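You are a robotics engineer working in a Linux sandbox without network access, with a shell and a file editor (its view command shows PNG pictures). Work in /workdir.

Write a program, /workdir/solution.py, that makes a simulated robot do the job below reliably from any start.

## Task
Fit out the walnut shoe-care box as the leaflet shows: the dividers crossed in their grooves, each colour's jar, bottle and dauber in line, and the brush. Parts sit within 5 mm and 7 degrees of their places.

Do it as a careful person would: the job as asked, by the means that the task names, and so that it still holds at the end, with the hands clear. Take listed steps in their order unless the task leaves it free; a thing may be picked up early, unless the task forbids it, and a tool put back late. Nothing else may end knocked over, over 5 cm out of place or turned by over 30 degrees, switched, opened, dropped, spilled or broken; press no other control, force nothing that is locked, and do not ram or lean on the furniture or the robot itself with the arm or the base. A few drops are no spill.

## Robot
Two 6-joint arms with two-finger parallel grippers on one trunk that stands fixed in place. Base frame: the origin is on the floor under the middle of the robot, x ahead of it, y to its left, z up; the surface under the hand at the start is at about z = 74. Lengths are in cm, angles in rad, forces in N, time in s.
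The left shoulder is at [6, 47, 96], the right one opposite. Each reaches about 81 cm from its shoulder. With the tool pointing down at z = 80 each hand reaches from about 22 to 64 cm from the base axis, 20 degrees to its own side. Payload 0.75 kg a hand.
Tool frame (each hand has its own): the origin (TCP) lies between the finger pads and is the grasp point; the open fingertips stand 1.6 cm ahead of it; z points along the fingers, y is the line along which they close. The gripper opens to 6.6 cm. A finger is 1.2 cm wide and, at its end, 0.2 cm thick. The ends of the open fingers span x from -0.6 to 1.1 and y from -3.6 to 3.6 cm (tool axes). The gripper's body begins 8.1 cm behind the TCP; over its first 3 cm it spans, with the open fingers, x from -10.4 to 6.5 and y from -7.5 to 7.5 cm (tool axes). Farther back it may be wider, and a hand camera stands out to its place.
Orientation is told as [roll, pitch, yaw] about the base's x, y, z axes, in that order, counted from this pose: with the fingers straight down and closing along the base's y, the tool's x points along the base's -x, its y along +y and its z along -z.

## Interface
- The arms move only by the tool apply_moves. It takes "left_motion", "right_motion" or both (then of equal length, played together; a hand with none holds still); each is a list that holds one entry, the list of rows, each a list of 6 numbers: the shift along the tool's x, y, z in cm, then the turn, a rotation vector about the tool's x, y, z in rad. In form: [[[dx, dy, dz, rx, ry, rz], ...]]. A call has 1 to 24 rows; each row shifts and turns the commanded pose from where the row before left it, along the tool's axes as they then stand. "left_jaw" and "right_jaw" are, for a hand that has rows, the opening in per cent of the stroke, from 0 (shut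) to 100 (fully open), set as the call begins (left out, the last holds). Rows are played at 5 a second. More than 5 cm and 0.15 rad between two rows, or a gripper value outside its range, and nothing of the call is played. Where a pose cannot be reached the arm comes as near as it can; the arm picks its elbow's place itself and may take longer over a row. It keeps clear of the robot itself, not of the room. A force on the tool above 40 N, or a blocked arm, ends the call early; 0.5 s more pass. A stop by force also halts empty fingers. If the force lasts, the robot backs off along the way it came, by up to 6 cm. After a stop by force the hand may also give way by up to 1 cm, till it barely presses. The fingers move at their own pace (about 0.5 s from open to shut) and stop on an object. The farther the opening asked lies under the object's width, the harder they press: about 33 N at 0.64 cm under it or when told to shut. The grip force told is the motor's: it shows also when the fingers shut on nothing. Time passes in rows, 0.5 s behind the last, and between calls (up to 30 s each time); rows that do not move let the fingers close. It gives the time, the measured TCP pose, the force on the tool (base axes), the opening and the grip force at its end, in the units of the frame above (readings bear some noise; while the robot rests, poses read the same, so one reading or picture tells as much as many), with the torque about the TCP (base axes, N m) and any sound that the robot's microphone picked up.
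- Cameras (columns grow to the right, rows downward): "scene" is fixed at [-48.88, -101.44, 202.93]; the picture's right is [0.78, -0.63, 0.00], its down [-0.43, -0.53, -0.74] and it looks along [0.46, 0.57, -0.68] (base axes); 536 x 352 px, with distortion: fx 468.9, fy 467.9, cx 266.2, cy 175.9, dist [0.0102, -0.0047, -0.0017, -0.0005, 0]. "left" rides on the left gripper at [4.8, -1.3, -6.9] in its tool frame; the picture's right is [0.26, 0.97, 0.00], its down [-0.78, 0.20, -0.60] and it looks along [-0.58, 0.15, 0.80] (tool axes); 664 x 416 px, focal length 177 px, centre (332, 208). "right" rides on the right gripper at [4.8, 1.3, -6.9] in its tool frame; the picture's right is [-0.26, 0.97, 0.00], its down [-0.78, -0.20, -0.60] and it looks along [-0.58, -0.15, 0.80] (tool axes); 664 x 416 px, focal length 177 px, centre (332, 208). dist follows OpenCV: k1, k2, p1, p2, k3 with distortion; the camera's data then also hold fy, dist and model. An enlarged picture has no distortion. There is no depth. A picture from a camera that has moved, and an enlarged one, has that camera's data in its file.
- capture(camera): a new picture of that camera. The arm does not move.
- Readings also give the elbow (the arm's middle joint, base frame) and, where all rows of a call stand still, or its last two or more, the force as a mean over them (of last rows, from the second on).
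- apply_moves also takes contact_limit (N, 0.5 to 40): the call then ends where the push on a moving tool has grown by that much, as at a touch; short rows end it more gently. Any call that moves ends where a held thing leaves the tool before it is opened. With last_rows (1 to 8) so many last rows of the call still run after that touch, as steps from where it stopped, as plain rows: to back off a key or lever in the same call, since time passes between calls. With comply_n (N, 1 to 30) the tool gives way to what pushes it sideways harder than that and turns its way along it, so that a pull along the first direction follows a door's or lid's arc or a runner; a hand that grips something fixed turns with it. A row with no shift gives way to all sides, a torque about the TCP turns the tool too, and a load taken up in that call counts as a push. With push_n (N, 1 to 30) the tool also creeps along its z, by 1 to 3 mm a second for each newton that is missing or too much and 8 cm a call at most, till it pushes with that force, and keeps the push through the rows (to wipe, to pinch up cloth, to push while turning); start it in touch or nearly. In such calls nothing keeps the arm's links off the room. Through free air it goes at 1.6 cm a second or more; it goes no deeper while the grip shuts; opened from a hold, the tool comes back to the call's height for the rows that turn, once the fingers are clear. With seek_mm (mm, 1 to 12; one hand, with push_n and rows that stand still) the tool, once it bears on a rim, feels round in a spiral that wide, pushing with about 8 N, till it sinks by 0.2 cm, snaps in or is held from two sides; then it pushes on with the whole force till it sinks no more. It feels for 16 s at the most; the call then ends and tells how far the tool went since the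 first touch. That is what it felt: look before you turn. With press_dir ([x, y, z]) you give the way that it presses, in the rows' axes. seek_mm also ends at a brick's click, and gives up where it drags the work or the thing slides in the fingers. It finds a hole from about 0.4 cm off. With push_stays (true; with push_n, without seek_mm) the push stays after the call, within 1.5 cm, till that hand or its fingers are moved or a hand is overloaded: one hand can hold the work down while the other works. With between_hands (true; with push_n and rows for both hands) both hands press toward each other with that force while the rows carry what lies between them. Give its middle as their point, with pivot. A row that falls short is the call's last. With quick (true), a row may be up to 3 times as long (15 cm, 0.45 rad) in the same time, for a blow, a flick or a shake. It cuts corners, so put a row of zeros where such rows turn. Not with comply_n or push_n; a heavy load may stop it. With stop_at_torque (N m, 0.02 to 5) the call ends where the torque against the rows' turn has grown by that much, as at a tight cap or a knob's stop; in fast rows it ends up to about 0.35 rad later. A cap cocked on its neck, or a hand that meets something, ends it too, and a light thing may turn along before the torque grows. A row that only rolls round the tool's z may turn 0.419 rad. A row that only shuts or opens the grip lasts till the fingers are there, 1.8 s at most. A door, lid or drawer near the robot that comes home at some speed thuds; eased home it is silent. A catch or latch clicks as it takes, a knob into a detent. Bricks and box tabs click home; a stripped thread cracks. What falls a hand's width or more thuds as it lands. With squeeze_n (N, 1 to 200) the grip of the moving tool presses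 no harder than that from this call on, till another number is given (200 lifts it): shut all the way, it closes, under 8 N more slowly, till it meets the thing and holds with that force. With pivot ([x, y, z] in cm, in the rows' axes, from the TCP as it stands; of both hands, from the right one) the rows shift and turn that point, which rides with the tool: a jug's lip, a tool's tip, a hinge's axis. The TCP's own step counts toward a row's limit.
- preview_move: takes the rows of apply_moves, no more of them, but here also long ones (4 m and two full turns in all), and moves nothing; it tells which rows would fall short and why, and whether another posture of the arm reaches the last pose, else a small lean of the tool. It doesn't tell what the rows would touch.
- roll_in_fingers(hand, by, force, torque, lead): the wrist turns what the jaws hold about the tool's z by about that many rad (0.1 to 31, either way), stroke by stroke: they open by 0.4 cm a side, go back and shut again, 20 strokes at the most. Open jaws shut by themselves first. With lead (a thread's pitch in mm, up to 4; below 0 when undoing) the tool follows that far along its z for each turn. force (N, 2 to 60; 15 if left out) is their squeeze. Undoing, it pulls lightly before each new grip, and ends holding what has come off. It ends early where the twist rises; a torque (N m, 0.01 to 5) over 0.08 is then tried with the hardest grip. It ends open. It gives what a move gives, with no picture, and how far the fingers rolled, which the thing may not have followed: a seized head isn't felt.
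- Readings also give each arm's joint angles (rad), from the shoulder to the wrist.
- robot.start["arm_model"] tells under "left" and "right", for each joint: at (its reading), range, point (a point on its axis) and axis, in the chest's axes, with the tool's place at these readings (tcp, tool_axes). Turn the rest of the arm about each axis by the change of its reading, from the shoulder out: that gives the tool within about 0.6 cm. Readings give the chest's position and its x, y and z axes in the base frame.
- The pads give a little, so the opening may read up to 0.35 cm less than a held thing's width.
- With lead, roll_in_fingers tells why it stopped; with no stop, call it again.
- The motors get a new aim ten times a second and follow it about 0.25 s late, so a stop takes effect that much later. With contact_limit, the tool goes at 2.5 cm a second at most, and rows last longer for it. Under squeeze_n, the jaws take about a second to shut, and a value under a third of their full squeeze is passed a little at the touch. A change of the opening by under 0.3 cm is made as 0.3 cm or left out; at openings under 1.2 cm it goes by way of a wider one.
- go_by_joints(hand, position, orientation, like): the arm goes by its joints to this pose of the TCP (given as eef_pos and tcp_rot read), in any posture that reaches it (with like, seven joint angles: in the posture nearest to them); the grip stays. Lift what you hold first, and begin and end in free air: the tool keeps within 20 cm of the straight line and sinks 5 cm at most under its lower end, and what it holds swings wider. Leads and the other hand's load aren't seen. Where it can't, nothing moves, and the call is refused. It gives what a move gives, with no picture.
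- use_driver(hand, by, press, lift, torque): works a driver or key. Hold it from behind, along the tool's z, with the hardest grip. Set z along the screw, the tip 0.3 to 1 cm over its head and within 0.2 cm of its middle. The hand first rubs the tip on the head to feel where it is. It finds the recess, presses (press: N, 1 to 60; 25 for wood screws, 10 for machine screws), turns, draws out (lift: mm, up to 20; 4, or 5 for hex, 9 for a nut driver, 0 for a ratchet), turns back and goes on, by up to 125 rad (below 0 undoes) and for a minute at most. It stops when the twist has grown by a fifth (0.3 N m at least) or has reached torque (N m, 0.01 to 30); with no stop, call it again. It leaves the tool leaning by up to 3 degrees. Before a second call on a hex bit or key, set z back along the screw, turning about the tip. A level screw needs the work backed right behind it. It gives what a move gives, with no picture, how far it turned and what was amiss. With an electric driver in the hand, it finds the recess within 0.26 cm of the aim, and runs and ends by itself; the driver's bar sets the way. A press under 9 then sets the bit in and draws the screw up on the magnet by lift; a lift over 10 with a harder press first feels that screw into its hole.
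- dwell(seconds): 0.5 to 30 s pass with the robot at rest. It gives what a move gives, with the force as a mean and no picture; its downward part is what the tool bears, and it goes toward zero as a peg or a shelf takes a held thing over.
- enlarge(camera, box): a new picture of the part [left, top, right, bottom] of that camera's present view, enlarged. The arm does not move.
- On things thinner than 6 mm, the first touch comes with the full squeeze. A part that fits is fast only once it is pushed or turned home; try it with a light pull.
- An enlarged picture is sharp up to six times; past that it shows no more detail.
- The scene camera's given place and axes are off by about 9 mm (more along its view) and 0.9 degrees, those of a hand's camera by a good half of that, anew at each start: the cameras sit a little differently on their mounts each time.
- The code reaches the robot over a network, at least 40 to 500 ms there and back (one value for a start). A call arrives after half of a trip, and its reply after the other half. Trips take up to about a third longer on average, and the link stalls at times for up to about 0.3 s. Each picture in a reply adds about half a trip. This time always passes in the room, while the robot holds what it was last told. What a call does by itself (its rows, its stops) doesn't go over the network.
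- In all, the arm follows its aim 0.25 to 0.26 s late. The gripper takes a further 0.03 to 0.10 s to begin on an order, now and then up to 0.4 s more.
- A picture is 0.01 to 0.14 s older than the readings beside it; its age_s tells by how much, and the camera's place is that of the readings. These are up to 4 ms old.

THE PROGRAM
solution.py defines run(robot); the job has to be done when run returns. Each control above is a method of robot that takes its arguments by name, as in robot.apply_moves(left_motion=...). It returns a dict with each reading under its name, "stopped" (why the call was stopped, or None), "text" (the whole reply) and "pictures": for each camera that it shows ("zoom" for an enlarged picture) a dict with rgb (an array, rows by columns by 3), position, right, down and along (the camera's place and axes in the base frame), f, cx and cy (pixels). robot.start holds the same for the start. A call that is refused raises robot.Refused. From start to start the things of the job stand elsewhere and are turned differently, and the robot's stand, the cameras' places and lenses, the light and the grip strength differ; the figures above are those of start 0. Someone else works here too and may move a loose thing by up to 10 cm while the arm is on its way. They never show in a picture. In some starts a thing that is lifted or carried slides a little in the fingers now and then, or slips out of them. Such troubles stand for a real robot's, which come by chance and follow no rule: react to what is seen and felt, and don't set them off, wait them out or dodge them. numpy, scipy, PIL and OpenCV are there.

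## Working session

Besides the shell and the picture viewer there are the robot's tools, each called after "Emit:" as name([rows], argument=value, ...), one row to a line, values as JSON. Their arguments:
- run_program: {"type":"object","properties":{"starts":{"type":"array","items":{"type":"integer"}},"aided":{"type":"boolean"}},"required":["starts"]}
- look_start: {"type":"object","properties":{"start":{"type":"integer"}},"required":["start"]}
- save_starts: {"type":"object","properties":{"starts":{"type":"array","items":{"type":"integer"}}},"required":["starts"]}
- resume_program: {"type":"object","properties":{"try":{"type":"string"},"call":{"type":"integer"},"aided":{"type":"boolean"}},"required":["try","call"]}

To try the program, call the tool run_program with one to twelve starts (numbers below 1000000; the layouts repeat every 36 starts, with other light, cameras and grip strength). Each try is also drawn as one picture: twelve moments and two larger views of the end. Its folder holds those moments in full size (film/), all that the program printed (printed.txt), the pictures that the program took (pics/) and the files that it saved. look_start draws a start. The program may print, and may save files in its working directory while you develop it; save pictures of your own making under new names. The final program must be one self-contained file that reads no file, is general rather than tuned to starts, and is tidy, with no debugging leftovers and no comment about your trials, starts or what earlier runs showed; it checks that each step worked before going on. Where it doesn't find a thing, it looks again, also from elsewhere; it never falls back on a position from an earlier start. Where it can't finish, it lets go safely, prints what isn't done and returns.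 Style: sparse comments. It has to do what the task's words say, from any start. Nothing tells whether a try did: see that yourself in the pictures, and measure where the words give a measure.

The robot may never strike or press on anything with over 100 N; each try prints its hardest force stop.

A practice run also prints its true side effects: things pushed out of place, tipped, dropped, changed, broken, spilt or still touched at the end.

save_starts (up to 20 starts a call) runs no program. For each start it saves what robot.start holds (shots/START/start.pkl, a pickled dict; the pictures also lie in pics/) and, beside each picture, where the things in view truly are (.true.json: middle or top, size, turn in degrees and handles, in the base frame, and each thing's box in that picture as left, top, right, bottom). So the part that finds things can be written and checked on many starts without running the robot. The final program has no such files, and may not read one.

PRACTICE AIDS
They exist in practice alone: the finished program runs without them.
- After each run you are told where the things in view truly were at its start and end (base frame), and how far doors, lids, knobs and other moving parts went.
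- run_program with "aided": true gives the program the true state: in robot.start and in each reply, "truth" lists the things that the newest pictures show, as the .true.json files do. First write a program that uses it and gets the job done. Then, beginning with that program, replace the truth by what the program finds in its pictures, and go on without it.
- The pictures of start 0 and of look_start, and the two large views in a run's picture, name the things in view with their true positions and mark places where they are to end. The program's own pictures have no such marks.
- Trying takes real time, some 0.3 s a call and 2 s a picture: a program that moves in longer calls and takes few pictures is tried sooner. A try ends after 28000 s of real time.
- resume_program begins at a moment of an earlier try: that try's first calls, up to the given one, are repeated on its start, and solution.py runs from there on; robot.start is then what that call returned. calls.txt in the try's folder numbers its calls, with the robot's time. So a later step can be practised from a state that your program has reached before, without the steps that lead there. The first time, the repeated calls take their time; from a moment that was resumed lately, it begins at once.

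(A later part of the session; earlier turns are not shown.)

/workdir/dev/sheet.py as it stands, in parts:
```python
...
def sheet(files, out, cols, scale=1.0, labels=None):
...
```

```bash
cd /workdir && ls && ls src dev runs && cat src/a_geometry.py && cat src/b_shapes.py
```

```text
dev
pics
runs
shots
solution.py
src
start0
view
dev:
Tw.npy
exp_base.py
m1.py
m2.pkl
m2.py
m3.py
meas.py
scene1.npy
sheet.py
t1.py

runs:
002_start1
004_start1
005_start13
005_start18
005_start21
005_start24
005_start25
005_start3
005_start34
005_start6
005_start9
006_start1
007_start1
008_start1
009_start1
009_start22
009_start7

src:
a_geometry.py
b_shapes.py
"""Fits out the shoe-care box: dividers, jars, bottles, daubers, brush. Lengths in cm."""
import itertools
import math

import cv2
import numpy as np
from scipy.spatial.transform import Rotation

TABLE = 74.0
UP = np.array([0.0, 0.0, 1.0])
DOWN_TOOL = np.diag([-1.0, 1.0, -1.0])
HANDS = ("left", "right")
RNG = np.random.default_rng(0)


# ---------------------------------------------------------------- geometry

def unit(v):
    v = np.asarray(v, float)
    return v / np.maximum(np.linalg.norm(v, axis=-1, keepdims=True), 1e-12)


def turn(w):
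    return Rotation.from_rotvec(w).as_matrix()


def turn_of(R):
    return Rotation.from_matrix(R).as_rotvec()


def pose(p=(0, 0, 0), R=None):
    T = np.eye(4)
    T[:3, 3] = p
    if R is not None:
        T[:3, :3] = R
    return T


def planar(x, y, z, yaw):
    return pose((x, y, z), turn([0, 0, yaw]))


def inv(T):
    out = np.zeros_like(T)
    Rt = np.swapaxes(T[..., :3, :3], -1, -2)
    out[..., :3, :3] = Rt
    out[..., :3, 3] = -(Rt @ T[..., :3, 3:])[..., 0]
    out[..., 3, 3] = 1
    return out


def carry(T, X):
    return np.asarray(X, float) @ np.swapaxes(T[..., :3, :3], -1, -2) + (T[..., None, :3, 3] if T.ndim > 2 else T[:3, 3])


def shifted(T, d):
    out = T.copy()
    out[..., :3, 3] += d
    return out


def about(point, w, shift=(0, 0, 0)):
    R = turn(w)
    return pose(np.asarray(point) - R @ point + shift, R)


def gap(A, B):
    """Shift and turn, in base axes, that lead from pose A to pose B."""
    return np.r_[B[:3, 3] - A[:3, 3], turn_of(B[:3, :3] @ A[:3, :3].T)]


def between(A, B, t):
    d = gap(A, B) * t
    return pose(A[:3, 3] + d[:3], turn(d[3:]) @ A[:3, :3])


def heading(v):
    return math.atan2(v[1], v[0])


def tool_pose(p, azimuth, lean=0.0, roll=0.0):
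    return pose(p, turn([0, 0, azimuth]) @ turn([0, -lean, 0]) @ DOWN_TOOL @ turn([0, 0, roll]))


class Freedom:
    """Small motions that a pose is unsure by: one standard deviation per column, about a centre."""

    def __init__(self, centre, shifts=(), turns=()):
        self.centre = np.asarray(centre, float)
        cols = [np.r_[s, 0, 0, 0] for s in shifts] + [np.r_[0, 0, 0, w] for w in turns]
        self.basis = np.array(cols, float).T

    def motion(self, a):
        d = self.basis @ a
        return about(self.centre, d[3:], d[:3])

    def flow(self, X):
        spin = np.cross(self.basis[3:].T[None], (X - self.centre)[:, None])
        return spin + self.basis[:3].T[None]


def loose(centre, shift, tilt):
    return Freedom(centre, np.eye(3) * shift, np.eye(3) * tilt)


# ---------------------------------------------------------------- shapes

MATERIALS = ("walnut", "felt", "pine", "beech", "red", "brown", "blue", "black", "white", "finger")


class Shape:
    """Sampled edges for the fitting, and blocks and cylinders for hiding and for clearance."""

    def __init__(self):
        self.rows, self.cones = [], []
        self.blocks, self.cylinders = [], []
        self.table = None

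    def edge(self, P, Q, na, nb, material, step=0.35, concave=False):
        P, Q, na, nb = np.array(P, float), np.array(Q, float), unit(na), unit(nb)
        n = max(1, round(np.linalg.norm(Q - P) / step))
        sign = 1 if concave else -1
        sa, sb = sign * unit(nb - na * (na @ nb)), sign * unit(na - nb * (na @ nb))
        for t in (np.arange(n) + 0.5) / n:
            self.rows.append(np.r_[P + t * (Q - P), na, nb, sa, sb, MATERIALS.index(material)])

    def rim(self, outline, level, normal, material, axes=np.eye(3), step=0.35):
        """Edges between a flat face and its walls; the solid lies left of the outline."""
        for P, Q in zip(outline, outline[1:] + outline[:1]):
            out = np.array([Q[1] - P[1], P[0] - Q[0], 0])
            self.edge(axes @ (*P, level), axes @ (*Q, level), axes @ (0, 0, normal), axes @ out, material, step)

    def corners(self, outline, lo, hi, material, axes=np.eye(3), step=0.35):
        for O, P, Q in zip(outline[-1:] + outline[:-1], outline, outline[1:] + outline[:1]):
            na, nb = np.array([P[1] - O[1], O[0] - P[0], 0]), np.array([Q[1] - P[1], P[0] - Q[0], 0])
            if np.cross(na, nb)[2] > 0:
                self.edge(axes @ (*P, lo), axes @ (*P, hi), axes @ na, axes @ nb, material, step)

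    def lathe(self, profile, materials):
        """A turned body from (radius, height) points, listed from the foot to the top."""
        flat = [unit([z1 - z0, r0 - r1]) for (r0, z0), (r1, z1) in zip(profile, profile[1:])]
        for i, material in enumerate(materials):
            (r0, z0), (r1, z1) = profile[i:i + 2]
            if material is None:
                continue
            if abs(z1 - z0) > 0.25:
                self.cones.append((r0, z0, r1, z1, MATERIALS.index(material)))
            if i and flat[i - 1][0] * flat[i][1] - flat[i - 1][1] * flat[i][0] > 0.1:
                for a in np.linspace(0, 2 * np.pi, int(12 + 14 * r0), endpoint=False):
                    e = np.array([math.cos(a), math.sin(a), 0])
                    na, nb = (e * n[0] + UP * n[1] for n in flat[i - 1:i + 1])
                    self.edge(e * r0 + UP * z0, e * r0 + UP * z0, na, nb, material)

    def edges(self, eye, up):
        """Points, tangents, inward directions and materials of the edges that show from the eye."""
        if self.table is None:
            self.table = np.array(self.rows)
        X, na, nb, sa, sb = (self.table[:, i:i + 3] for i in range(0, 15, 3))
        sight = unit(eye - X)
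        fa, fb = (na * sight).sum(1) > 0.02, (nb * sight).sum(1) > 0.02
        lit = (na - nb) @ up
        use_a = fa & (~fb | (lit > 0.55))
        use_b = fb & (~fa | (lit < -0.55))
        keep = use_a | use_b
        inward = np.where(use_a[:, None], sa, sb)
        parts = [np.c_[X, unit(np.cross(na, nb)), inward, self.table[:, 15]][keep]]
        reach, facing = max(math.hypot(eye[0], eye[1]), 1e-6), heading(eye)
        for r0, z0, r1, z1, material in self.cones:
            slope = (r1 - r0) / (z1 - z0)
            cos = (r0 + slope * (eye[2] - z0)) / reach
            if abs(cos) >= 1:
                continue
            n = max(2, round((z1 - z0) / 0.25))
            z = z0 + (z1 - z0) * (np.arange(n) + 0.5) / n
            for a in (facing + math.acos(cos), facing - math.acos(cos)):
                e = np.array([math.cos(a), math.sin(a), 0])
                rest = np.tile(np.r_[unit(e * slope + UP), -e, material], (n, 1))
                parts.append(np.c_[np.outer(r0 + slope * (z - z0), e) + np.outer(z, UP), rest])
        E = np.concatenate(parts)
        return E[~self.hides(E[:, :3], eye, -0.03)]

    def hides(self, X, eye, grow=0.0):
        d = eye - X
        d = np.where(np.abs(d) < 1e-9, 1e-9, d)
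        hidden = np.zeros(len(X), bool)
        for lo, hi in self.blocks:
            t0, t1 = (np.subtract(lo, grow) - X) / d, (np.add(hi, grow) - X) / d
            near, far = np.minimum(t0, t1).max(1), np.maximum(t0, t1).min(1)
            hidden |= (near < far) & (far > 0) & (near < 1)
        for r, z0, z1 in self.cylinders:
            a, b = (d[:, :2] ** 2).sum(1), (d[:, :2] * X[:, :2]).sum(1)
            root = np.sqrt(np.maximum(b * b - a * ((X[:, :2] ** 2).sum(1) - (r + grow) ** 2), 0))
            t0, t1 = (z0 - grow - X[:, 2]) / d[:, 2], (z1 + grow - X[:, 2]) / d[:, 2]
            near = np.maximum((-b - root) / a, np.minimum(t0, t1))
            far = np.minimum((-b + root) / a, np.maximum(t0, t1))
            hidden |= (near < far) & (far > 0) & (near < 1)
        return hidden

    def distance(self, X):
        best = np.full(X.shape[:-1], 99.0)
        for lo, hi in self.blocks:
            d = np.maximum(np.subtract(lo, X), X - hi)
            best = np.minimum(best, np.linalg.norm(np.maximum(d, 0), axis=-1) + np.minimum(d.max(-1), 0))
        if self.cylinders:
            radius = np.hypot(X[..., 0], X[..., 1])
            for r, z0, z1 in self.cylinders:
                a, b = radius - r, np.maximum(z0 - X[..., 2], X[..., 2] - z1)
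                best = np.minimum(best, np.hypot(np.maximum(a, 0), np.maximum(b, 0)) + np.minimum(np.maximum(a, b), 0))
        return best


def rectangle(x0, x1, y0, y1):
    return [(x0, y0), (x1, y0), (x1, y1), (x0, y1)]


# The box's frame: x towards the rail with the holes, y away from the brush bay, z from the table.
RIM, FLOOR = 4.4, 1.0
COLOURS = ("black", "brown", "red", "blue")
COLUMNS = (11.45, 5.65, -0.15, -5.95)
GROOVES = (8.55, 2.75, -3.05)
CROSS = (-1.1, 2.75)
JAR_ROW, BOTTLE_ROW, HOLE_ROW, BAY = -4.0, 1.8, 6.2, -11.85


def box_shape():
    s = Shape()
    outer, bay = rectangle(-7.6, 7.6, -15.05, 15.05), rectangle(-7.0, 7.0, -14.25, -9.45)
    g, x = 0.36, CROSS[0]
    well = [(-6.6, -8.55), (x - g, -8.55), (x - g, -8.95), (x + g, -8.95), (x + g, -8.55), (4.4, -8.55)]
    for y in GROOVES[::-1]:
        well += [(4.4, y - g), (4.8, y - g), (4.8, y + g), (4.4, y + g)]
    well += [(4.4, 14.05), (x + g, 14.05), (x + g, 14.45), (x - g, 14.45), (x - g, 14.05), (-6.6, 14.05)]
    for y in GROOVES:
        well += [(-6.6, y + g), (-7.0, y + g), (-7.0, y - g), (-6.6, y - g)]
    holes = [[(HOLE_ROW + 0.66 * math.cos(a), y - 0.66 * math.sin(a)) for a in np.arange(16) * np.pi / 8] for y in COLUMNS]
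    for outline in [outer, well[::-1], bay[::-1]] + holes:
        s.rim(outline, RIM, 1, "walnut", step=0.3)
    s.corners(outer, 1.0, RIM, "walnut")
    for outline in (rectangle(-6.6, 4.4, -8.55, 14.05), rectangle(-7.0, 4.4, -14.25, -9.45)):
        for P, Q in zip(outline, outline[1:] + outline[:1]):
            s.edge((*P, 1.06), (*Q, 1.06), UP, (P[1] - Q[1], Q[0] - P[0], 0), "felt", 0.4, concave=True)
    s.blocks = [((-7.6, -15.05, 0), (7.6, 15.05, FLOOR)), ((-7.6, -15.05, 0), (7.6, -14.25, RIM)),
                ((-7.6, -15.05, 0), (-7.0, 15.05, RIM)), ((7.0, -15.05, 0), (7.6, 15.05, RIM)),
                ((-7.0, 14.45, 0), (7.0, 15.05, RIM)), ((-7.0, -9.45, 0), (7.0, -8.95, RIM)),
                ((4.8, -9.0, 0), (7.0, 14.5, RIM))]
    for y in COLUMNS:
        s.blocks += [((-7.0, y - 2.54, 0), (-6.6, y + 2.54, RIM)), ((4.4, y - 2.54, 0), (4.8, y + 2.54, RIM))]
    for x in (JAR_ROW, BOTTLE_ROW):
        s.blocks += [((x - 2.54, 14.05, 0), (x + 2.54, 14.45, RIM)), ((x - 2.54, -8.95, 0), (x + 2.54, -8.55, RIM))]
    return s


def divider_shape(long):
    s = Shape()
    half = 11.65 if long else 5.85
    outline = [(-half, 0)]
    if not long:
        outline += [(-0.36, 0), (-0.36, 1.75), (0.36, 1.75), (0.36, 0)]
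    outline += [(half, 0), (half, 3.4)]
    if long:
        for x in (5.8, 0, -5.8):
            outline += [(x + 0.36, 3.4), (x + 0.36, 1.65), (x - 0.36, 1.65), (x - 0.36, 3.4)]
    outline += [(-half, 3.4)]
    axes = np.array([[1.0, 0, 0], [0, 0, -1], [0, 1, 0]])
    s.rim(outline, 0.3, 1, "pine", axes, 0.25)
    s.rim(outline, -0.3, -1, "pine", axes, 0.25)
    s.corners(outline, -0.3, 0.3, "pine", axes, 0.1)
    if long:
        s.blocks = [((-half, -0.3, 0), (half, 0.3, 1.65))]
        s.blocks += [((a, -0.3, 0), (b, 0.3, 3.4)) for a, b in ((-half, -6.16), (-5.44, -0.36), (0.36, 5.44), (6.16, half))]
    else:
        s.blocks = [((-half, -0.3, 1.75), (half, 0.3, 3.4)), ((-half, -0.3, 0), (-0.36, 0.3, 3.4)), ((0.36, -0.3, 0), (half, 0.3, 3.4))]
    return s


def jar_shape(colour):
    s = Shape()
    s.lathe([(0, 0), (2.1, 0), (2.3, 0.25), (2.3, 3.35), (2.05, 3.7), (2.05, 5.3), (0, 5.3)], [colour] * 6)
    s.cylinders = [(2.28, 0.2, 3.35), (2.04, 0, 5.3)]
    return s


def bottle_shape(colour):
    s = Shape()
    s.lathe([(0, 0), (2.05, 0), (2.25, 0.25), (2.25, 5.0), (1.75, 5.85), (1.15, 6.35), (1.15, 8.4), (0, 8.4)],
            [colour] * 5 + ["white"] * 2)
    s.cylinders = [(2.23, 0.2, 5.0), (1.73, 0, 5.85), (1.14, 0, 8.4)]
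    return s


def dauber_shape(colour):
    s = Shape()
    s.lathe([(0, 0), (0.55, 0), (0.55, 7.3), (0.62, 8.1), (1.08, 8.9), (1.08, 9.7), (0.7, 10.4), (0, 10.4)],
            [colour, colour, None, colour, colour, colour, colour])
    s.cylinders = [(0.54, 0, 10.4), (1.06, 8.9, 9.7), (0.69, 8.3, 10.4)]
    return s


def brush_shape():
    s = Shape()
    outline = [(cx + 1.3 * math.cos(a), cy + 1.3 * math.sin(a))
               for k, (cx, cy) in enumerate(((5.0, 0.5), (-5.0, 0.5), (-5.0, -0.5), (5.0, -0.5)))
               for a in (k + np.arange(4) / 3) * np.pi / 2]
    s.rim(outline, 4.9, 1, "beech")
    s.rim(outline, 3.1, -1, "beech")
    s.corners(outline, 3.1, 4.9, "beech")
    s.blocks = [((-5.0, -1.8, 3.1), (5.0, 1.8, 4.9)), ((-6.3, -0.5, 3.1), (6.3, 0.5, 4.9)), ((-5.8, -1.4, 0), (5.8, 1.4, 4.9))]
    return s
```

```bash
cd /workdir && cat dev/exp_base.py && cat dev/meas.py && cat dev/sheet.py && tail -n 70 solution.py
```

```text
import time, pickle
import numpy as np
from scipy.spatial.transform import Rotation as Rot
R0=np.diag([-1.,1,-1])
def pose(p,R):
    T=np.eye(4);T[:3,:3]=R;T[:3,3]=p;return T
def rd(r,h):
    return pose(r[h+'_eef_pos'],Rot.from_euler('xyz',r[h+'_tcp_rot']).as_matrix()@R0)
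def tool(p,az,tilt=0,roll=0):
    "az: heading of tool -x (deg); tilt: lean of the fingers toward az; roll about tool z"
    return pose(p,Rot.from_euler('z',az,degrees=True).as_matrix()@Rot.from_euler('y',-tilt,degrees=True).as_matrix()@R0@Rot.from_euler('z',roll,degrees=True).as_matrix())
def rows(A,B,step=3.,rstep=.12,n=None):
    d=B[:3,3]-A[:3,3]; w=Rot.from_matrix(A[:3,:3].T@B[:3,:3]).as_rotvec()
    n=n or max(1,int(np.ceil(max(np.linalg.norm(d)/step,np.linalg.norm(w)/rstep))))
    out=[];R=A[:3,:3]
    for i in range(n):
        out.append([float(v) for v in np.r_[R.T@d/n,w/n]]); R=R@Rot.from_rotvec(w/n).as_matrix()
    return out
def diff(A,B):
    return np.r_[B[:3,3]-A[:3,3],np.degrees(Rot.from_matrix(B[:3,:3]@A[:3,:3].T).as_rotvec())].round(2)
class Bot:
    def __init__(s,robot):
        s.r=robot;s.last=robot.start;s.cmd={h:rd(robot.start,h) for h in('left','right')};s.log=[]
    def go(s,h,T,**k):
        rs=rows(s.cmd[h],T)
        for i in range(0,len(rs),24):
            s.last=s.r.apply_moves(**{h+'_motion':[rs[i:i+24]]},**k)
        s.cmd[h]=T
        return s.last
    def snap(s,h,box=None,tag=''):
        r=s.r.capture(camera=h) if box is None else s.r.enlarge(camera=h,box=box)
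        p=r['pictures']['zoom' if box is not None else h]
        s.log.append(dict(cam=h,tag=tag,box=box,pic=p,read={k:v for k,v in s.last.items() if k not in('pictures','text')},cmd=dict(s.cmd)))
        return p
    def save(s): pickle.dump(s.log,open('log.pkl','wb'))
class Kin:
    def __init__(s,m,chest=(0,0,96)):
        k=[0,1,3,4,5,6]
        s.at=np.array(m['at'])[k]; s.rng=np.array(m['range'])[k]
        s.pt=np.array(m['point'])[k]+chest; ax=np.array(m['axis'])[k]; s.ax=ax/np.linalg.norm(ax,axis=1)[:,None]
        s.T0=pose(np.array(m['tcp'])+chest,Rot.from_matrix(np.array(m['tool_axes']).T).as_matrix())
    def fk(s,q,jac=False):
        T=np.eye(4);P=[];A=[]
        for i in range(6):
            P.append(T[:3,:3]@s.pt[i]+T[:3,3]);A.append(T[:3,:3]@s.ax[i])
            R=Rot.from_rotvec(s.ax[i]*(q[i]-s.at[i])).as_matrix()
            T=T@pose(s.pt[i]-R@s.pt[i],R)
        T=T@s.T0
        if not jac: return T
        P=np.array(P);A=np.array(A)
        return T,np.r_[np.cross(A,T[:3,3]-P).T,A.T],P
    def ik(s,T,q):
        q=np.array(q,float)
        for it in range(60):
            F,J,_=s.fk(q,True)
            e=np.r_[T[:3,3]-F[:3,3],Rot.from_matrix(T[:3,:3]@F[:3,:3].T).as_rotvec()]
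            W=np.array([1,1,1,20,20,20.]);J=J*W[:,None];e=e*W
            if np.abs(e).max()<1e-4:break
            dq=np.linalg.solve(J.T@J+1e-2*np.eye(6),J.T@e); q+=dq*min(1,.3/np.abs(dq).max())
        return q,np.abs(e).max()
def qread(r,h): return np.array(r[h+'_joint angles'])[[0,1,3,4,5,6]]
def proj(p,X):
    d=np.asarray(X,float)-p['position']; z=d@p['along']
    return np.stack([p['cx']+p['f']*(d@p['right'])/z,p['cy']+p['f']*(d@p['down'])/z],-1),z
def zbox(p,X,half,W=536,H=352):
    u,z=proj(p,X); w=half*p['f']/z; h=w*H/W
    u=np.clip(u,[w,h],[W-w,H-h])
    return [int(u[0]-w),int(u[1]-h),int(u[0]+w),int(u[1]+h)]
import pickle, numpy as np, cv2, sys
from scipy.spatial.transform import Rotation as Rot
from scipy.optimize import least_squares
np.set_printoptions(suppress=True,precision=3,linewidth=180)
def pose(p,R=np.eye(3)):
    T=np.eye(4);T[:3,:3]=R;T[:3,3]=p;return T
def camT(p): return pose(p['position'],Rot.from_matrix(np.array([p['right'],p['down'],p['along']]).T).as_matrix())
def planar(x,y,z,deg): return pose([x,y,z],Rot.from_euler('z',deg,degrees=True).as_matrix())
def delta(v): return pose(v[:3],Rot.from_rotvec(v[3:6]).as_matrix())
def prj(p,Tco,X):
    c=np.asarray(X,float)@Tco[:3,:3].T+Tco[:3,3]
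    return np.stack([p['cx']+p['f']*c[...,0]/c[...,2],p['cy']+p['f']*c[...,1]/c[...,2]],-1)
def rect(p,Tco,o,a,b,ra,rb,s=50,grid=True,gain=1.0):
    A,B=np.meshgrid(np.arange(ra[0],ra[1],1/s),np.arange(rb[1],rb[0],-1/s))
    X=np.array(o)+A[...,None]*np.array(a)+B[...,None]*np.array(b)
    u=prj(p,Tco,X).astype(np.float32)
    im=cv2.remap(np.ascontiguousarray(p['rgb'][...,::-1]),u[...,0],u[...,1],cv2.INTER_CUBIC)
    im=np.clip(im*gain,0,255).astype(np.uint8)
    if grid:
        for v in range(int(np.ceil(ra[0])),int(ra[1])+1):
            for w in range(int(np.ceil(rb[0])),int(rb[1])+1):
                x=int(round((v-ra[0])*s));y=int(round((rb[1]-w)*s))
                cv2.drawMarker(im,(x,y),(0,255,255),cv2.MARKER_CROSS,5,1)
            cv2.putText(im,str(v),(int((v-ra[0])*s)-6,12),0,.4,(0,255,255),1)
        for w in range(int(np.ceil(rb[0])),int(rb[1])+1): cv2.putText(im,str(w),(0,int((rb[1]-w)*s)+4),0,.4,(0,255,255),1)
    return im
def edge_obs(p,Tco,P,Q,rng,step=0.4):
    "match points of the segment P-Q to the strongest colour edge"
    P=np.array(P,float);Q=np.array(Q,float);n=max(2,int(np.linalg.norm(Q-P)/step)); t=(np.arange(n)+.5)/n
    X=P+t[:,None]*(Q-P); u=prj(p,Tco,X); d=prj(p,Tco,X+.01*(Q-P))-u; d/=np.linalg.norm(d,axis=1)[:,None]; nn=d[:,::-1]*[1,-1]
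    if 'F' not in p: p['F']=cv2.GaussianBlur(np.log(p['rgb'].astype(np.float32)+15),(0,0),.8)
    s=np.arange(-rng,rng+.1,.5)
    pr=sum(cv2.remap(p['F'],*[(u[:,k,None]+nn[:,k,None]*s+d[:,k,None]*w).astype(np.float32) for k in (0,1)],cv2.INTER_LINEAR) for w in(-2,-1,0,1,2))/5
    g=np.linalg.norm(pr[:,2:]-pr[:,:-2],axis=2); k=g[:,1:-1].argmax(1)+1; i=np.arange(n)
    a,b,c=g[i,k-1],g[i,k],g[i,k+1]; off=s[k+1]+.5*np.clip(.5*(a-c)/(a-2*b+c-1e-9),-1,1)
    H,W=p['rgb'].shape[:2]
    ok=(u[:,0]>rng+3)&(u[:,0]<W-rng-3)&(u[:,1]>rng+3)&(u[:,1]<H-rng-3)&(b>.05)&((X@Tco[2,:3]+Tco[2,3])>1)
    return t[ok],(u+nn*off[:,None])[ok],nn[ok]
import sys, cv2, numpy as np
def sheet(files, out, cols, scale=1.0, labels=None):
    ims=[cv2.imread(f) if isinstance(f,str) else f for f in files]
    ims=[cv2.resize(i,None,fx=scale,fy=scale,interpolation=cv2.INTER_AREA if scale<1 else cv2.INTER_CUBIC) for i in ims]
    h=max(i.shape[0] for i in ims); w=max(i.shape[1] for i in ims)
    rows=(len(ims)+cols-1)//cols
    S=np.zeros((rows*h,cols*w,3),np.uint8)
    for k,i in enumerate(ims):
        r,c=divmod(k,cols); S[r*h:r*h+i.shape[0],c*w:c*w+i.shape[1]]=i
        if labels: cv2.putText(S,str(labels[k]),(c*w+4,r*h+18),0,0.6,(0,255,255),2)
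    cv2.imwrite(out,S)
if __name__=='__main__':
    out=sys.argv[1]; cols=int(sys.argv[2]); sc=float(sys.argv[3]); fs=sys.argv[4:]
    sheet(fs,out,cols,sc,[f.split('/')[-1][:-4] for f in fs])
        for i in range(0,len(rs),24):
            s.last=s.r.apply_moves(**{h+'_motion':[rs[i:i+24]]},**k)
        s.cmd[h]=T
        return s.last
    def snap(s,h,box=None,tag=''):
        r=s.r.capture(camera=h) if box is None else s.r.enlarge(camera=h,box=box)
        p=r['pictures']['zoom' if box is not None else h]
        s.log.append(dict(cam=h,tag=tag,box=box,pic=p,read={k:v for k,v in s.last.items() if k not in('pictures','text')},cmd=dict(s.cmd)))
        return p
    def save(s): pickle.dump(s.log,open('log.pkl','wb'))
class Kin:
    def __init__(s,m,chest=(0,0,96)):
        k=[0,1,3,4,5,6]
        s.at=np.array(m['at'])[k]; s.rng=np.array(m['range'])[k]
        s.pt=np.array(m['point'])[k]+chest; ax=np.array(m['axis'])[k]; s.ax=ax/np.linalg.norm(ax,axis=1)[:,None]
        s.T0=pose(np.array(m['tcp'])+chest,Rot.from_matrix(np.array(m['tool_axes']).T).as_matrix())
    def fk(s,q,jac=False):
        T=np.eye(4);P=[];A=[]
        for i in range(6):
            P.append(T[:3,:3]@s.pt[i]+T[:3,3]);A.append(T[:3,:3]@s.ax[i])
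            R=Rot.from_rotvec(s.ax[i]*(q[i]-s.at[i])).as_matrix()
            T=T@pose(s.pt[i]-R@s.pt[i],R)
        T=T@s.T0
        if not jac: return T
        P=np.array(P);A=np.array(A)
        return T,np.r_[np.cross(A,T[:3,3]-P).T,A.T],P
    def ik(s,T,q):
        q=np.array(q,float)
        for it in range(60):
            F,J,_=s.fk(q,True)
            e=np.r_[T[:3,3]-F[:3,3],Rot.from_matrix(T[:3,:3]@F[:3,:3].T).as_rotvec()]
            W=np.array([1,1,1,20,20,20.]);J=J*W[:,None];e=e*W
            if np.abs(e).max()<1e-4:break
            dq=np.linalg.solve(J.T@J+1e-2*np.eye(6),J.T@e); q+=dq*min(1,.3/np.abs(dq).max())
        return q,np.abs(e).max()
def qread(r,h): return np.array(r[h+'_joint angles'])[[0,1,3,4,5,6]]
def proj(p,X):
    d=np.asarray(X,float)-p['position']; z=d@p['along']
    return np.stack([p['cx']+p['f']*(d@p['right'])/z,p['cy']+p['f']*(d@p['down'])/z],-1),z
def zbox(p,X,half,W=536,H=352):
    u,z=proj(p,X); w=half*p['f']/z; h=w*H/W
    u=np.clip(u,[w,h],[W-w,H-h])
    return [int(u[0]-w),int(u[1]-h),int(u[0]+w),int(u[1]+h)]
def run(robot):
    b=Bot(robot); rng=np.random.default_rng(1)
    bc=np.array([t for t in robot.start['truth'] if 'box' in t['name']][0]['centre'])
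    pickle.dump(robot.start,open('start.pkl','wb'))
    for h,s in (('left',1),('right',-1)):
        o='right' if h=='left' else 'left'
        K=Kin(robot.start['arm_model'][h])
        b.go(o,tool([26,-s*36,108],s*20,0))
        b.go(h,tool([38,s*20,104],-s*20,50))
        for jaw in (100,75,50,25,0):
            b.last=robot.apply_moves(**{h+'_motion':[[[0]*6]*3],h+'_jaw':jaw}); b.snap(h,tag='finger')
            if jaw in(100,50,0): b.snap(h,[230,120,450,258],tag='finger')
        b.last=robot.apply_moves(**{h+'_motion':[[[0]*6]*3],h+'_jaw':100})
        n=0
        while n<26:
            base=np.degrees(np.arctan2(bc[1]-s*47,bc[0]-6))
            T=tool([0,0,0],base+rng.uniform(-60,60),rng.uniform(-10,50),rng.choice([0,0,0,0,90,-90])+rng.uniform(-20,20))
            aim=bc+[rng.uniform(-4,4),rng.uniform(-8,8),0]
            T[:3,3]=aim-T[:3,2]*rng.uniform(10,26)-T[:3,0]*3
            low=min((T@[x,y,z,1])[2] for x,y,z in((0,3.6,1.6),(0,-3.6,1.6),(6.5,0,-6),(0,8,-8),(0,-8,-8),(-10.4,0,-8)))
            if low<88 or T[0,3]<20: continue
            q,e=K.ik(T,qread(b.last,h))
            if e>.01 or q[2]<.45 or (q<K.rng[:,0]+.1).any() or (q>K.rng[:,1]-.1).any() or q[4]<.3: continue
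            b.go(h,T); b.last=robot.dwell(seconds=.5); b.snap(h,tag='box'); n+=1
            if n%3==0:
                b.go(h,K.fk(q+rng.choice([-.04,.04],6)*[.5,.5,.5,1,1,1]));b.last=robot.dwell(seconds=.5); b.snap(h,tag='box')
    b.save()
```

```bash
cd /workdir && cat > dev/t2.py <<'E'
import pickle,sys,cv2,numpy as np
sys.path.insert(0,'dev')
from sheet import sheet
L=pickle.load(open('runs/009_start7/log.pkl','rb'))
print(len(L),[ (i,l['cam'],l['tag']) for i,l in enumerate(L)][:12])
idx=[0,4,8,9,10,12]
sheet([np.ascontiguousarray(L[i]['pic']['rgb'][...,::-1]) for i in idx],'view/a.png',2,1.0,idx)
print({k:(v if k!='rgb' else v.shape) for k,v in L[8]['pic'].items()})
print(L[8]['read'].keys())
E
python3 dev/t2.py
```

```text
84 [(0, 'left', 'finger'), (1, 'left', 'finger'), (2, 'left', 'finger'), (3, 'left', 'finger'), (4, 'left', 'finger'), (5, 'left', 'finger'), (6, 'left', 'finger'), (7, 'left', 'finger'), (8, 'left', 'box'), (9, 'left', 'box'), (10, 'left', 'box'), (11, 'left', 'box')]
{'position': array([44.9 ,  5.76, 96.37]), 'right': array([ 0.4512,  0.864 , -0.2233]), 'down': array([ 0.5787, -0.0927,  0.8102]), 'along': array([ 0.6793, -0.4948, -0.5418]), 'f': 177.1, 'cx': 332.0, 'cy': 208.0, 'age_s': 0.066, 'rgb': (416, 664, 3)}
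dict_keys(['stopped', 'time', 'left_eef_pos', 'left_tcp_rot', 'left_ft_force', 'left_mean force', 'left_torque', 'left_opening', 'left_grasp_force', 'left_joint angles', 'left_elbow', 'right_eef_pos', 'right_tcp_rot', 'right_ft_force', 'right_mean force', 'right_torque', 'right_opening', 'right_grasp_force', 'right_joint angles', 'right_elbow', 'chest position', 'chest axes', 'truth'])
```

View /workdir/view/a.png

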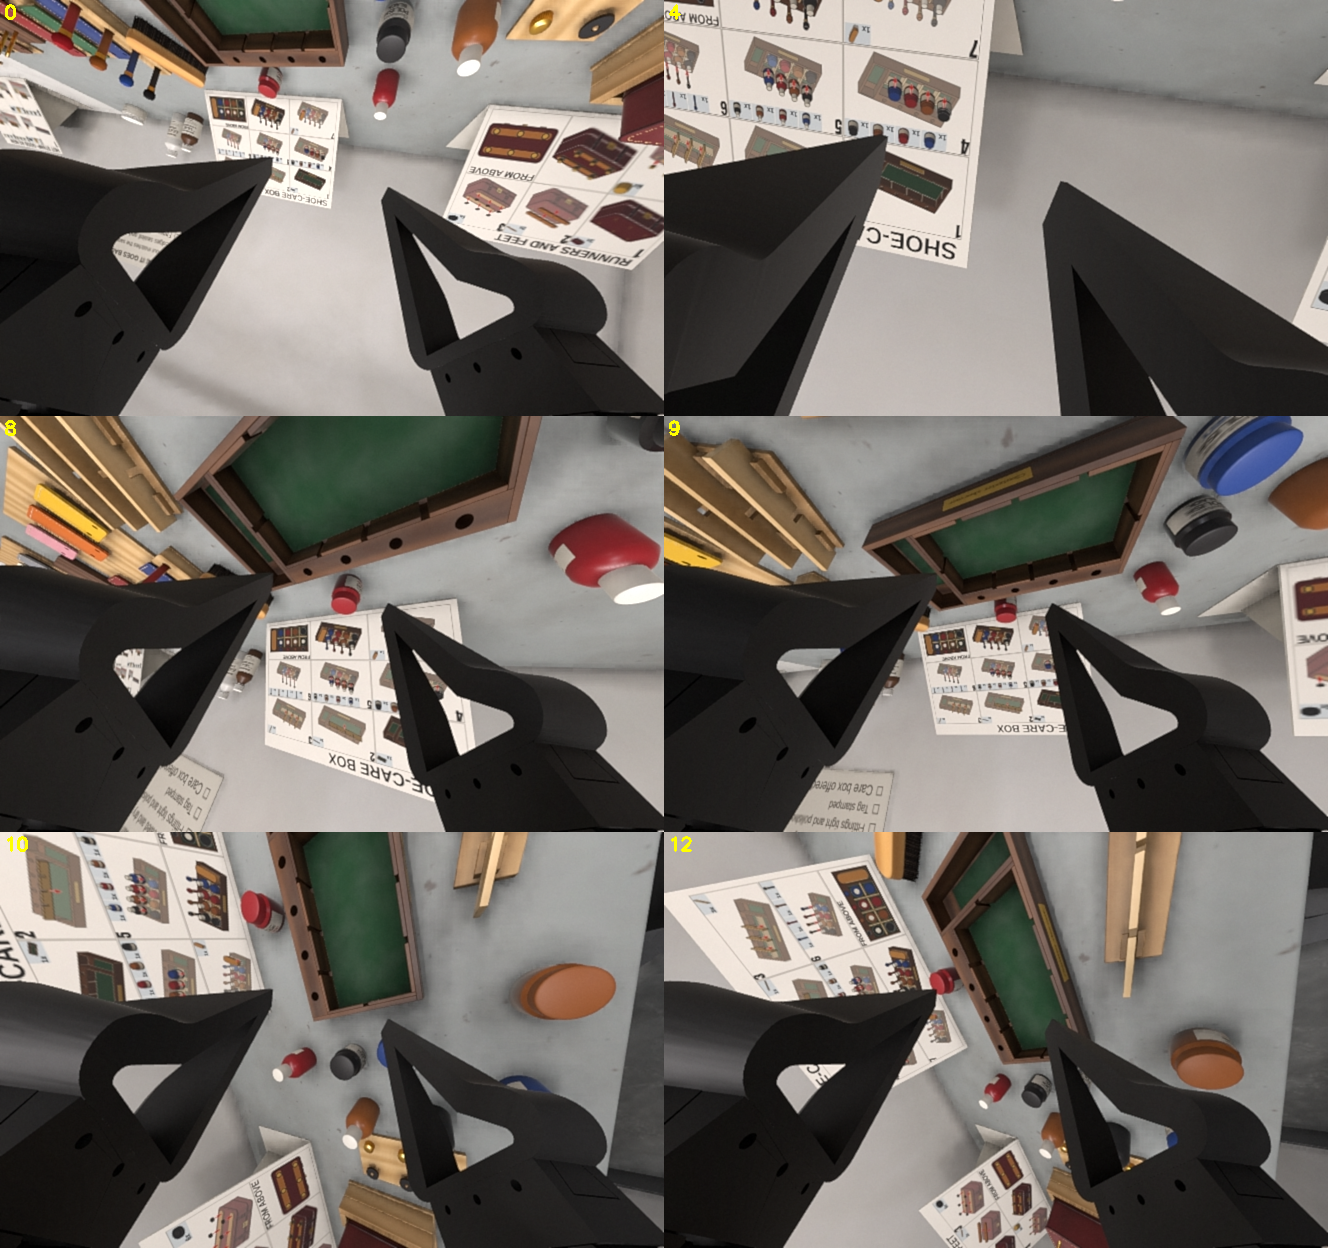

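View /workdir/start0/pics/000_scene.png

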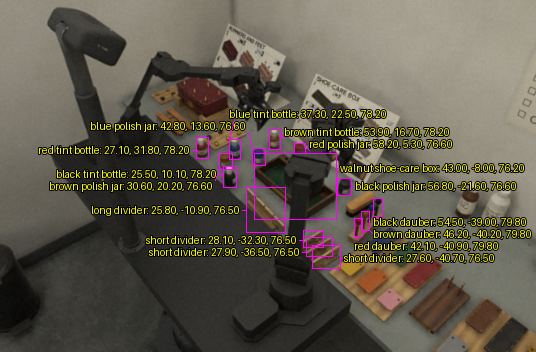

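```bash
cd /workdir && cat > dev/t3.py <<'E'
import json,glob,numpy as np,pickle
for s in (0,5,14,20,33):
    t=json.load(open(f'shots/{s}/pics/000_scene.true.json'))['things']
    print(s,[(x['name'][:14],x['centre'][2],x.get('foot_top_z')) for x in t][:4])
zs=set()
for s in range(36):
    t=json.load(open(f'shots/{s}/pics/000_scene.true.json'))['things']
    for x in t:
        if 'box' in x['name']: zs.add((x['centre'][2],tuple(x['size'])))
print(zs)
st=pickle.load(open('shots/3/start.pkl','rb'))
print(st.keys()); print(st['chest position'],st['chest axes'])
print(st['arm_model'])
st=pickle.load(open('runs/009_start7/start.pkl','rb'))
print(st['truth'][:3])
E
python3 dev/t3.py; python3 dev/sheet.py view/a.png 6 0.33 $(for i in $(seq 0 35); do echo shots/$i/pics/000_left.png; done)
```

```text
0 [('walnut shoe-ca', 76.2, [74.0, 78.4]), ('long divider', 76.5, [74.8, 78.2]), ('short divider', 76.5, [74.8, 78.2]), ('short divider', 76.5, [74.8, 78.2])]
5 [('walnut shoe-ca', 76.2, [74.0, 78.4]), ('long divider', 76.5, [74.8, 78.2]), ('short divider', 76.5, [74.8, 78.2]), ('short divider', 76.5, [74.8, 78.2])]
14 [('walnut shoe-ca', 76.2, [74.0, 78.4]), ('long divider', 76.5, [74.8, 78.2]), ('short divider', 76.5, [74.8, 78.2]), ('short divider', 76.5, [74.8, 78.2])]
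20 [('walnut shoe-ca', 76.2, [74.0, 78.4]), ('long divider', 76.5, [74.8, 78.2]), ('short divider', 76.5, [74.8, 78.2]), ('short divider', 76.5, [74.8, 78.2])]
33 [('walnut shoe-ca', 76.2, [74.0, 78.4]), ('long divider', 76.5, [74.8, 78.2]), ('short divider', 76.5, [74.8, 78.2]), ('short divider', 76.5, [74.8, 78.2])]
{(76.2, (30.1, 15.2, 4.4))}
dict_keys(['stopped', 'text', 'time', 'left_eef_pos', 'left_tcp_rot', 'left_ft_force', 'left_torque', 'left_opening', 'left_grasp_force', 'left_joint angles', 'left_elbow', 'right_eef_pos', 'right_tcp_rot', 'right_ft_force', 'right_torque', 'right_opening', 'right_grasp_force', 'right_joint angles', 'right_elbow', 'chest position', 'chest axes', 'pictures', 'arm_model'])
[0.0, 0.0, 95.98] [[1.0, -0.0002, 0.0], [0.0002, 1.0, 0.0], [0.0, 0.0, 1.0]]
{'left': {'at': [0.89413, 0.23702, 0.0, 1.27409, -0.00035, 1.64375, 0.89134], 'range': [[-3.05433, 3.05433], [-1.81514, 1.22173], [0.0, 0.0], [0.03491, 3.10669], [-3.05433, 3.05433], [-1.8326, 2.19911], [-3.05433, 3.05433]], 'point': [[6.0, 47.0, -4.8], [6.0, 47.0, 0.0], [6.0, 47.0, 0.0], [14.04, 36.99, 27.76], [26.54, 21.43, 28.95], [32.79, 13.64, 29.55], [32.7, 13.76, 19.08]], 'axis': [[0.0, 0.0, -1.0], [0.7797, 0.6262, 0.0], [0.0, 0.0, 0.0], [0.7797, 0.6262, 0.0], [-0.6251, 0.7783, -0.0596], [0.7797, 0.6262, 0.0004], [0.008, -0.0106, 0.9999]], 'slides': [False, False, False, False, False, False, False], 'tcp': [32.64, 13.86, 9.58], 'tool_axes': [[-1.0, 0.0019, 0.0072], [0.002, 0.9999, 0.0106], [-0.0072, 0.0106, -0.9999]]}, 'right': {'at': [0.88139, 0.16249, 0.0, 1.2809, -0.00087, 1.70903, 0.88506], 'range': [[-3.05433, 3.05433], [-1.81514, 1.22173], [0.0, 0.0], [0.03491, 3.10669], [-3.05433, 3.05433], [-1.8326, 2.19911], [-3.05433, 3.05433]], 'point': [[6.0, -47.0, -4.81], [6.0, -47.0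, 0.0], [6.0, -47.0, 0.0], [12.83, -38.72, 28.64], [25.44, -23.41, 31.18], [31.75, -15.76, 32.45], [31.69, -15.85, 21.98]], 'axis': [[0.0, 0.0, 1.0], [-0.7717, 0.636, 0.0], [0.0, 0.0, 0.0], [-0.7717, 0.636, 0.0], [0.6309, 0.7654, 0.1271], [-0.7716, 0.6361, -0.0008], [-0.0062, -0.0088, -0.9999]], 'slides': [False, False, False, False, False, False, False], 'tcp': [31.63, -15.93, 12.48], 'tool_axes': [[-1.0, 0.0045, 0.0054], [0.0045, 1.0, -0.0088], [-0.0054, -0.0088, -0.9999]]}}
[{'name': 'walnut shoe-care box', 'centre': [49.5, -2.4, 76.2], 'size': [30.1, 15.2, 4.4], 'yaw': -87.0, 'tilt': 0, 'foot_top_z': [74.0, 78.4]}, {'name': 'long divider', 'centre': [33.4, -6.3, 76.5], 'size': [23.3, 0.6, 3.4], 'yaw': -102.0, 'tilt': 0, 'foot_top_z': [74.8, 78.2]}, {'name': 'short divider', 'centre': [38.9, -23.7, 76.5], 'size': [11.7, 0.6, 3.4], 'yaw': -21.0, 'tilt': 0, 'foot_top_z': [74.8, 78.2]}]
```

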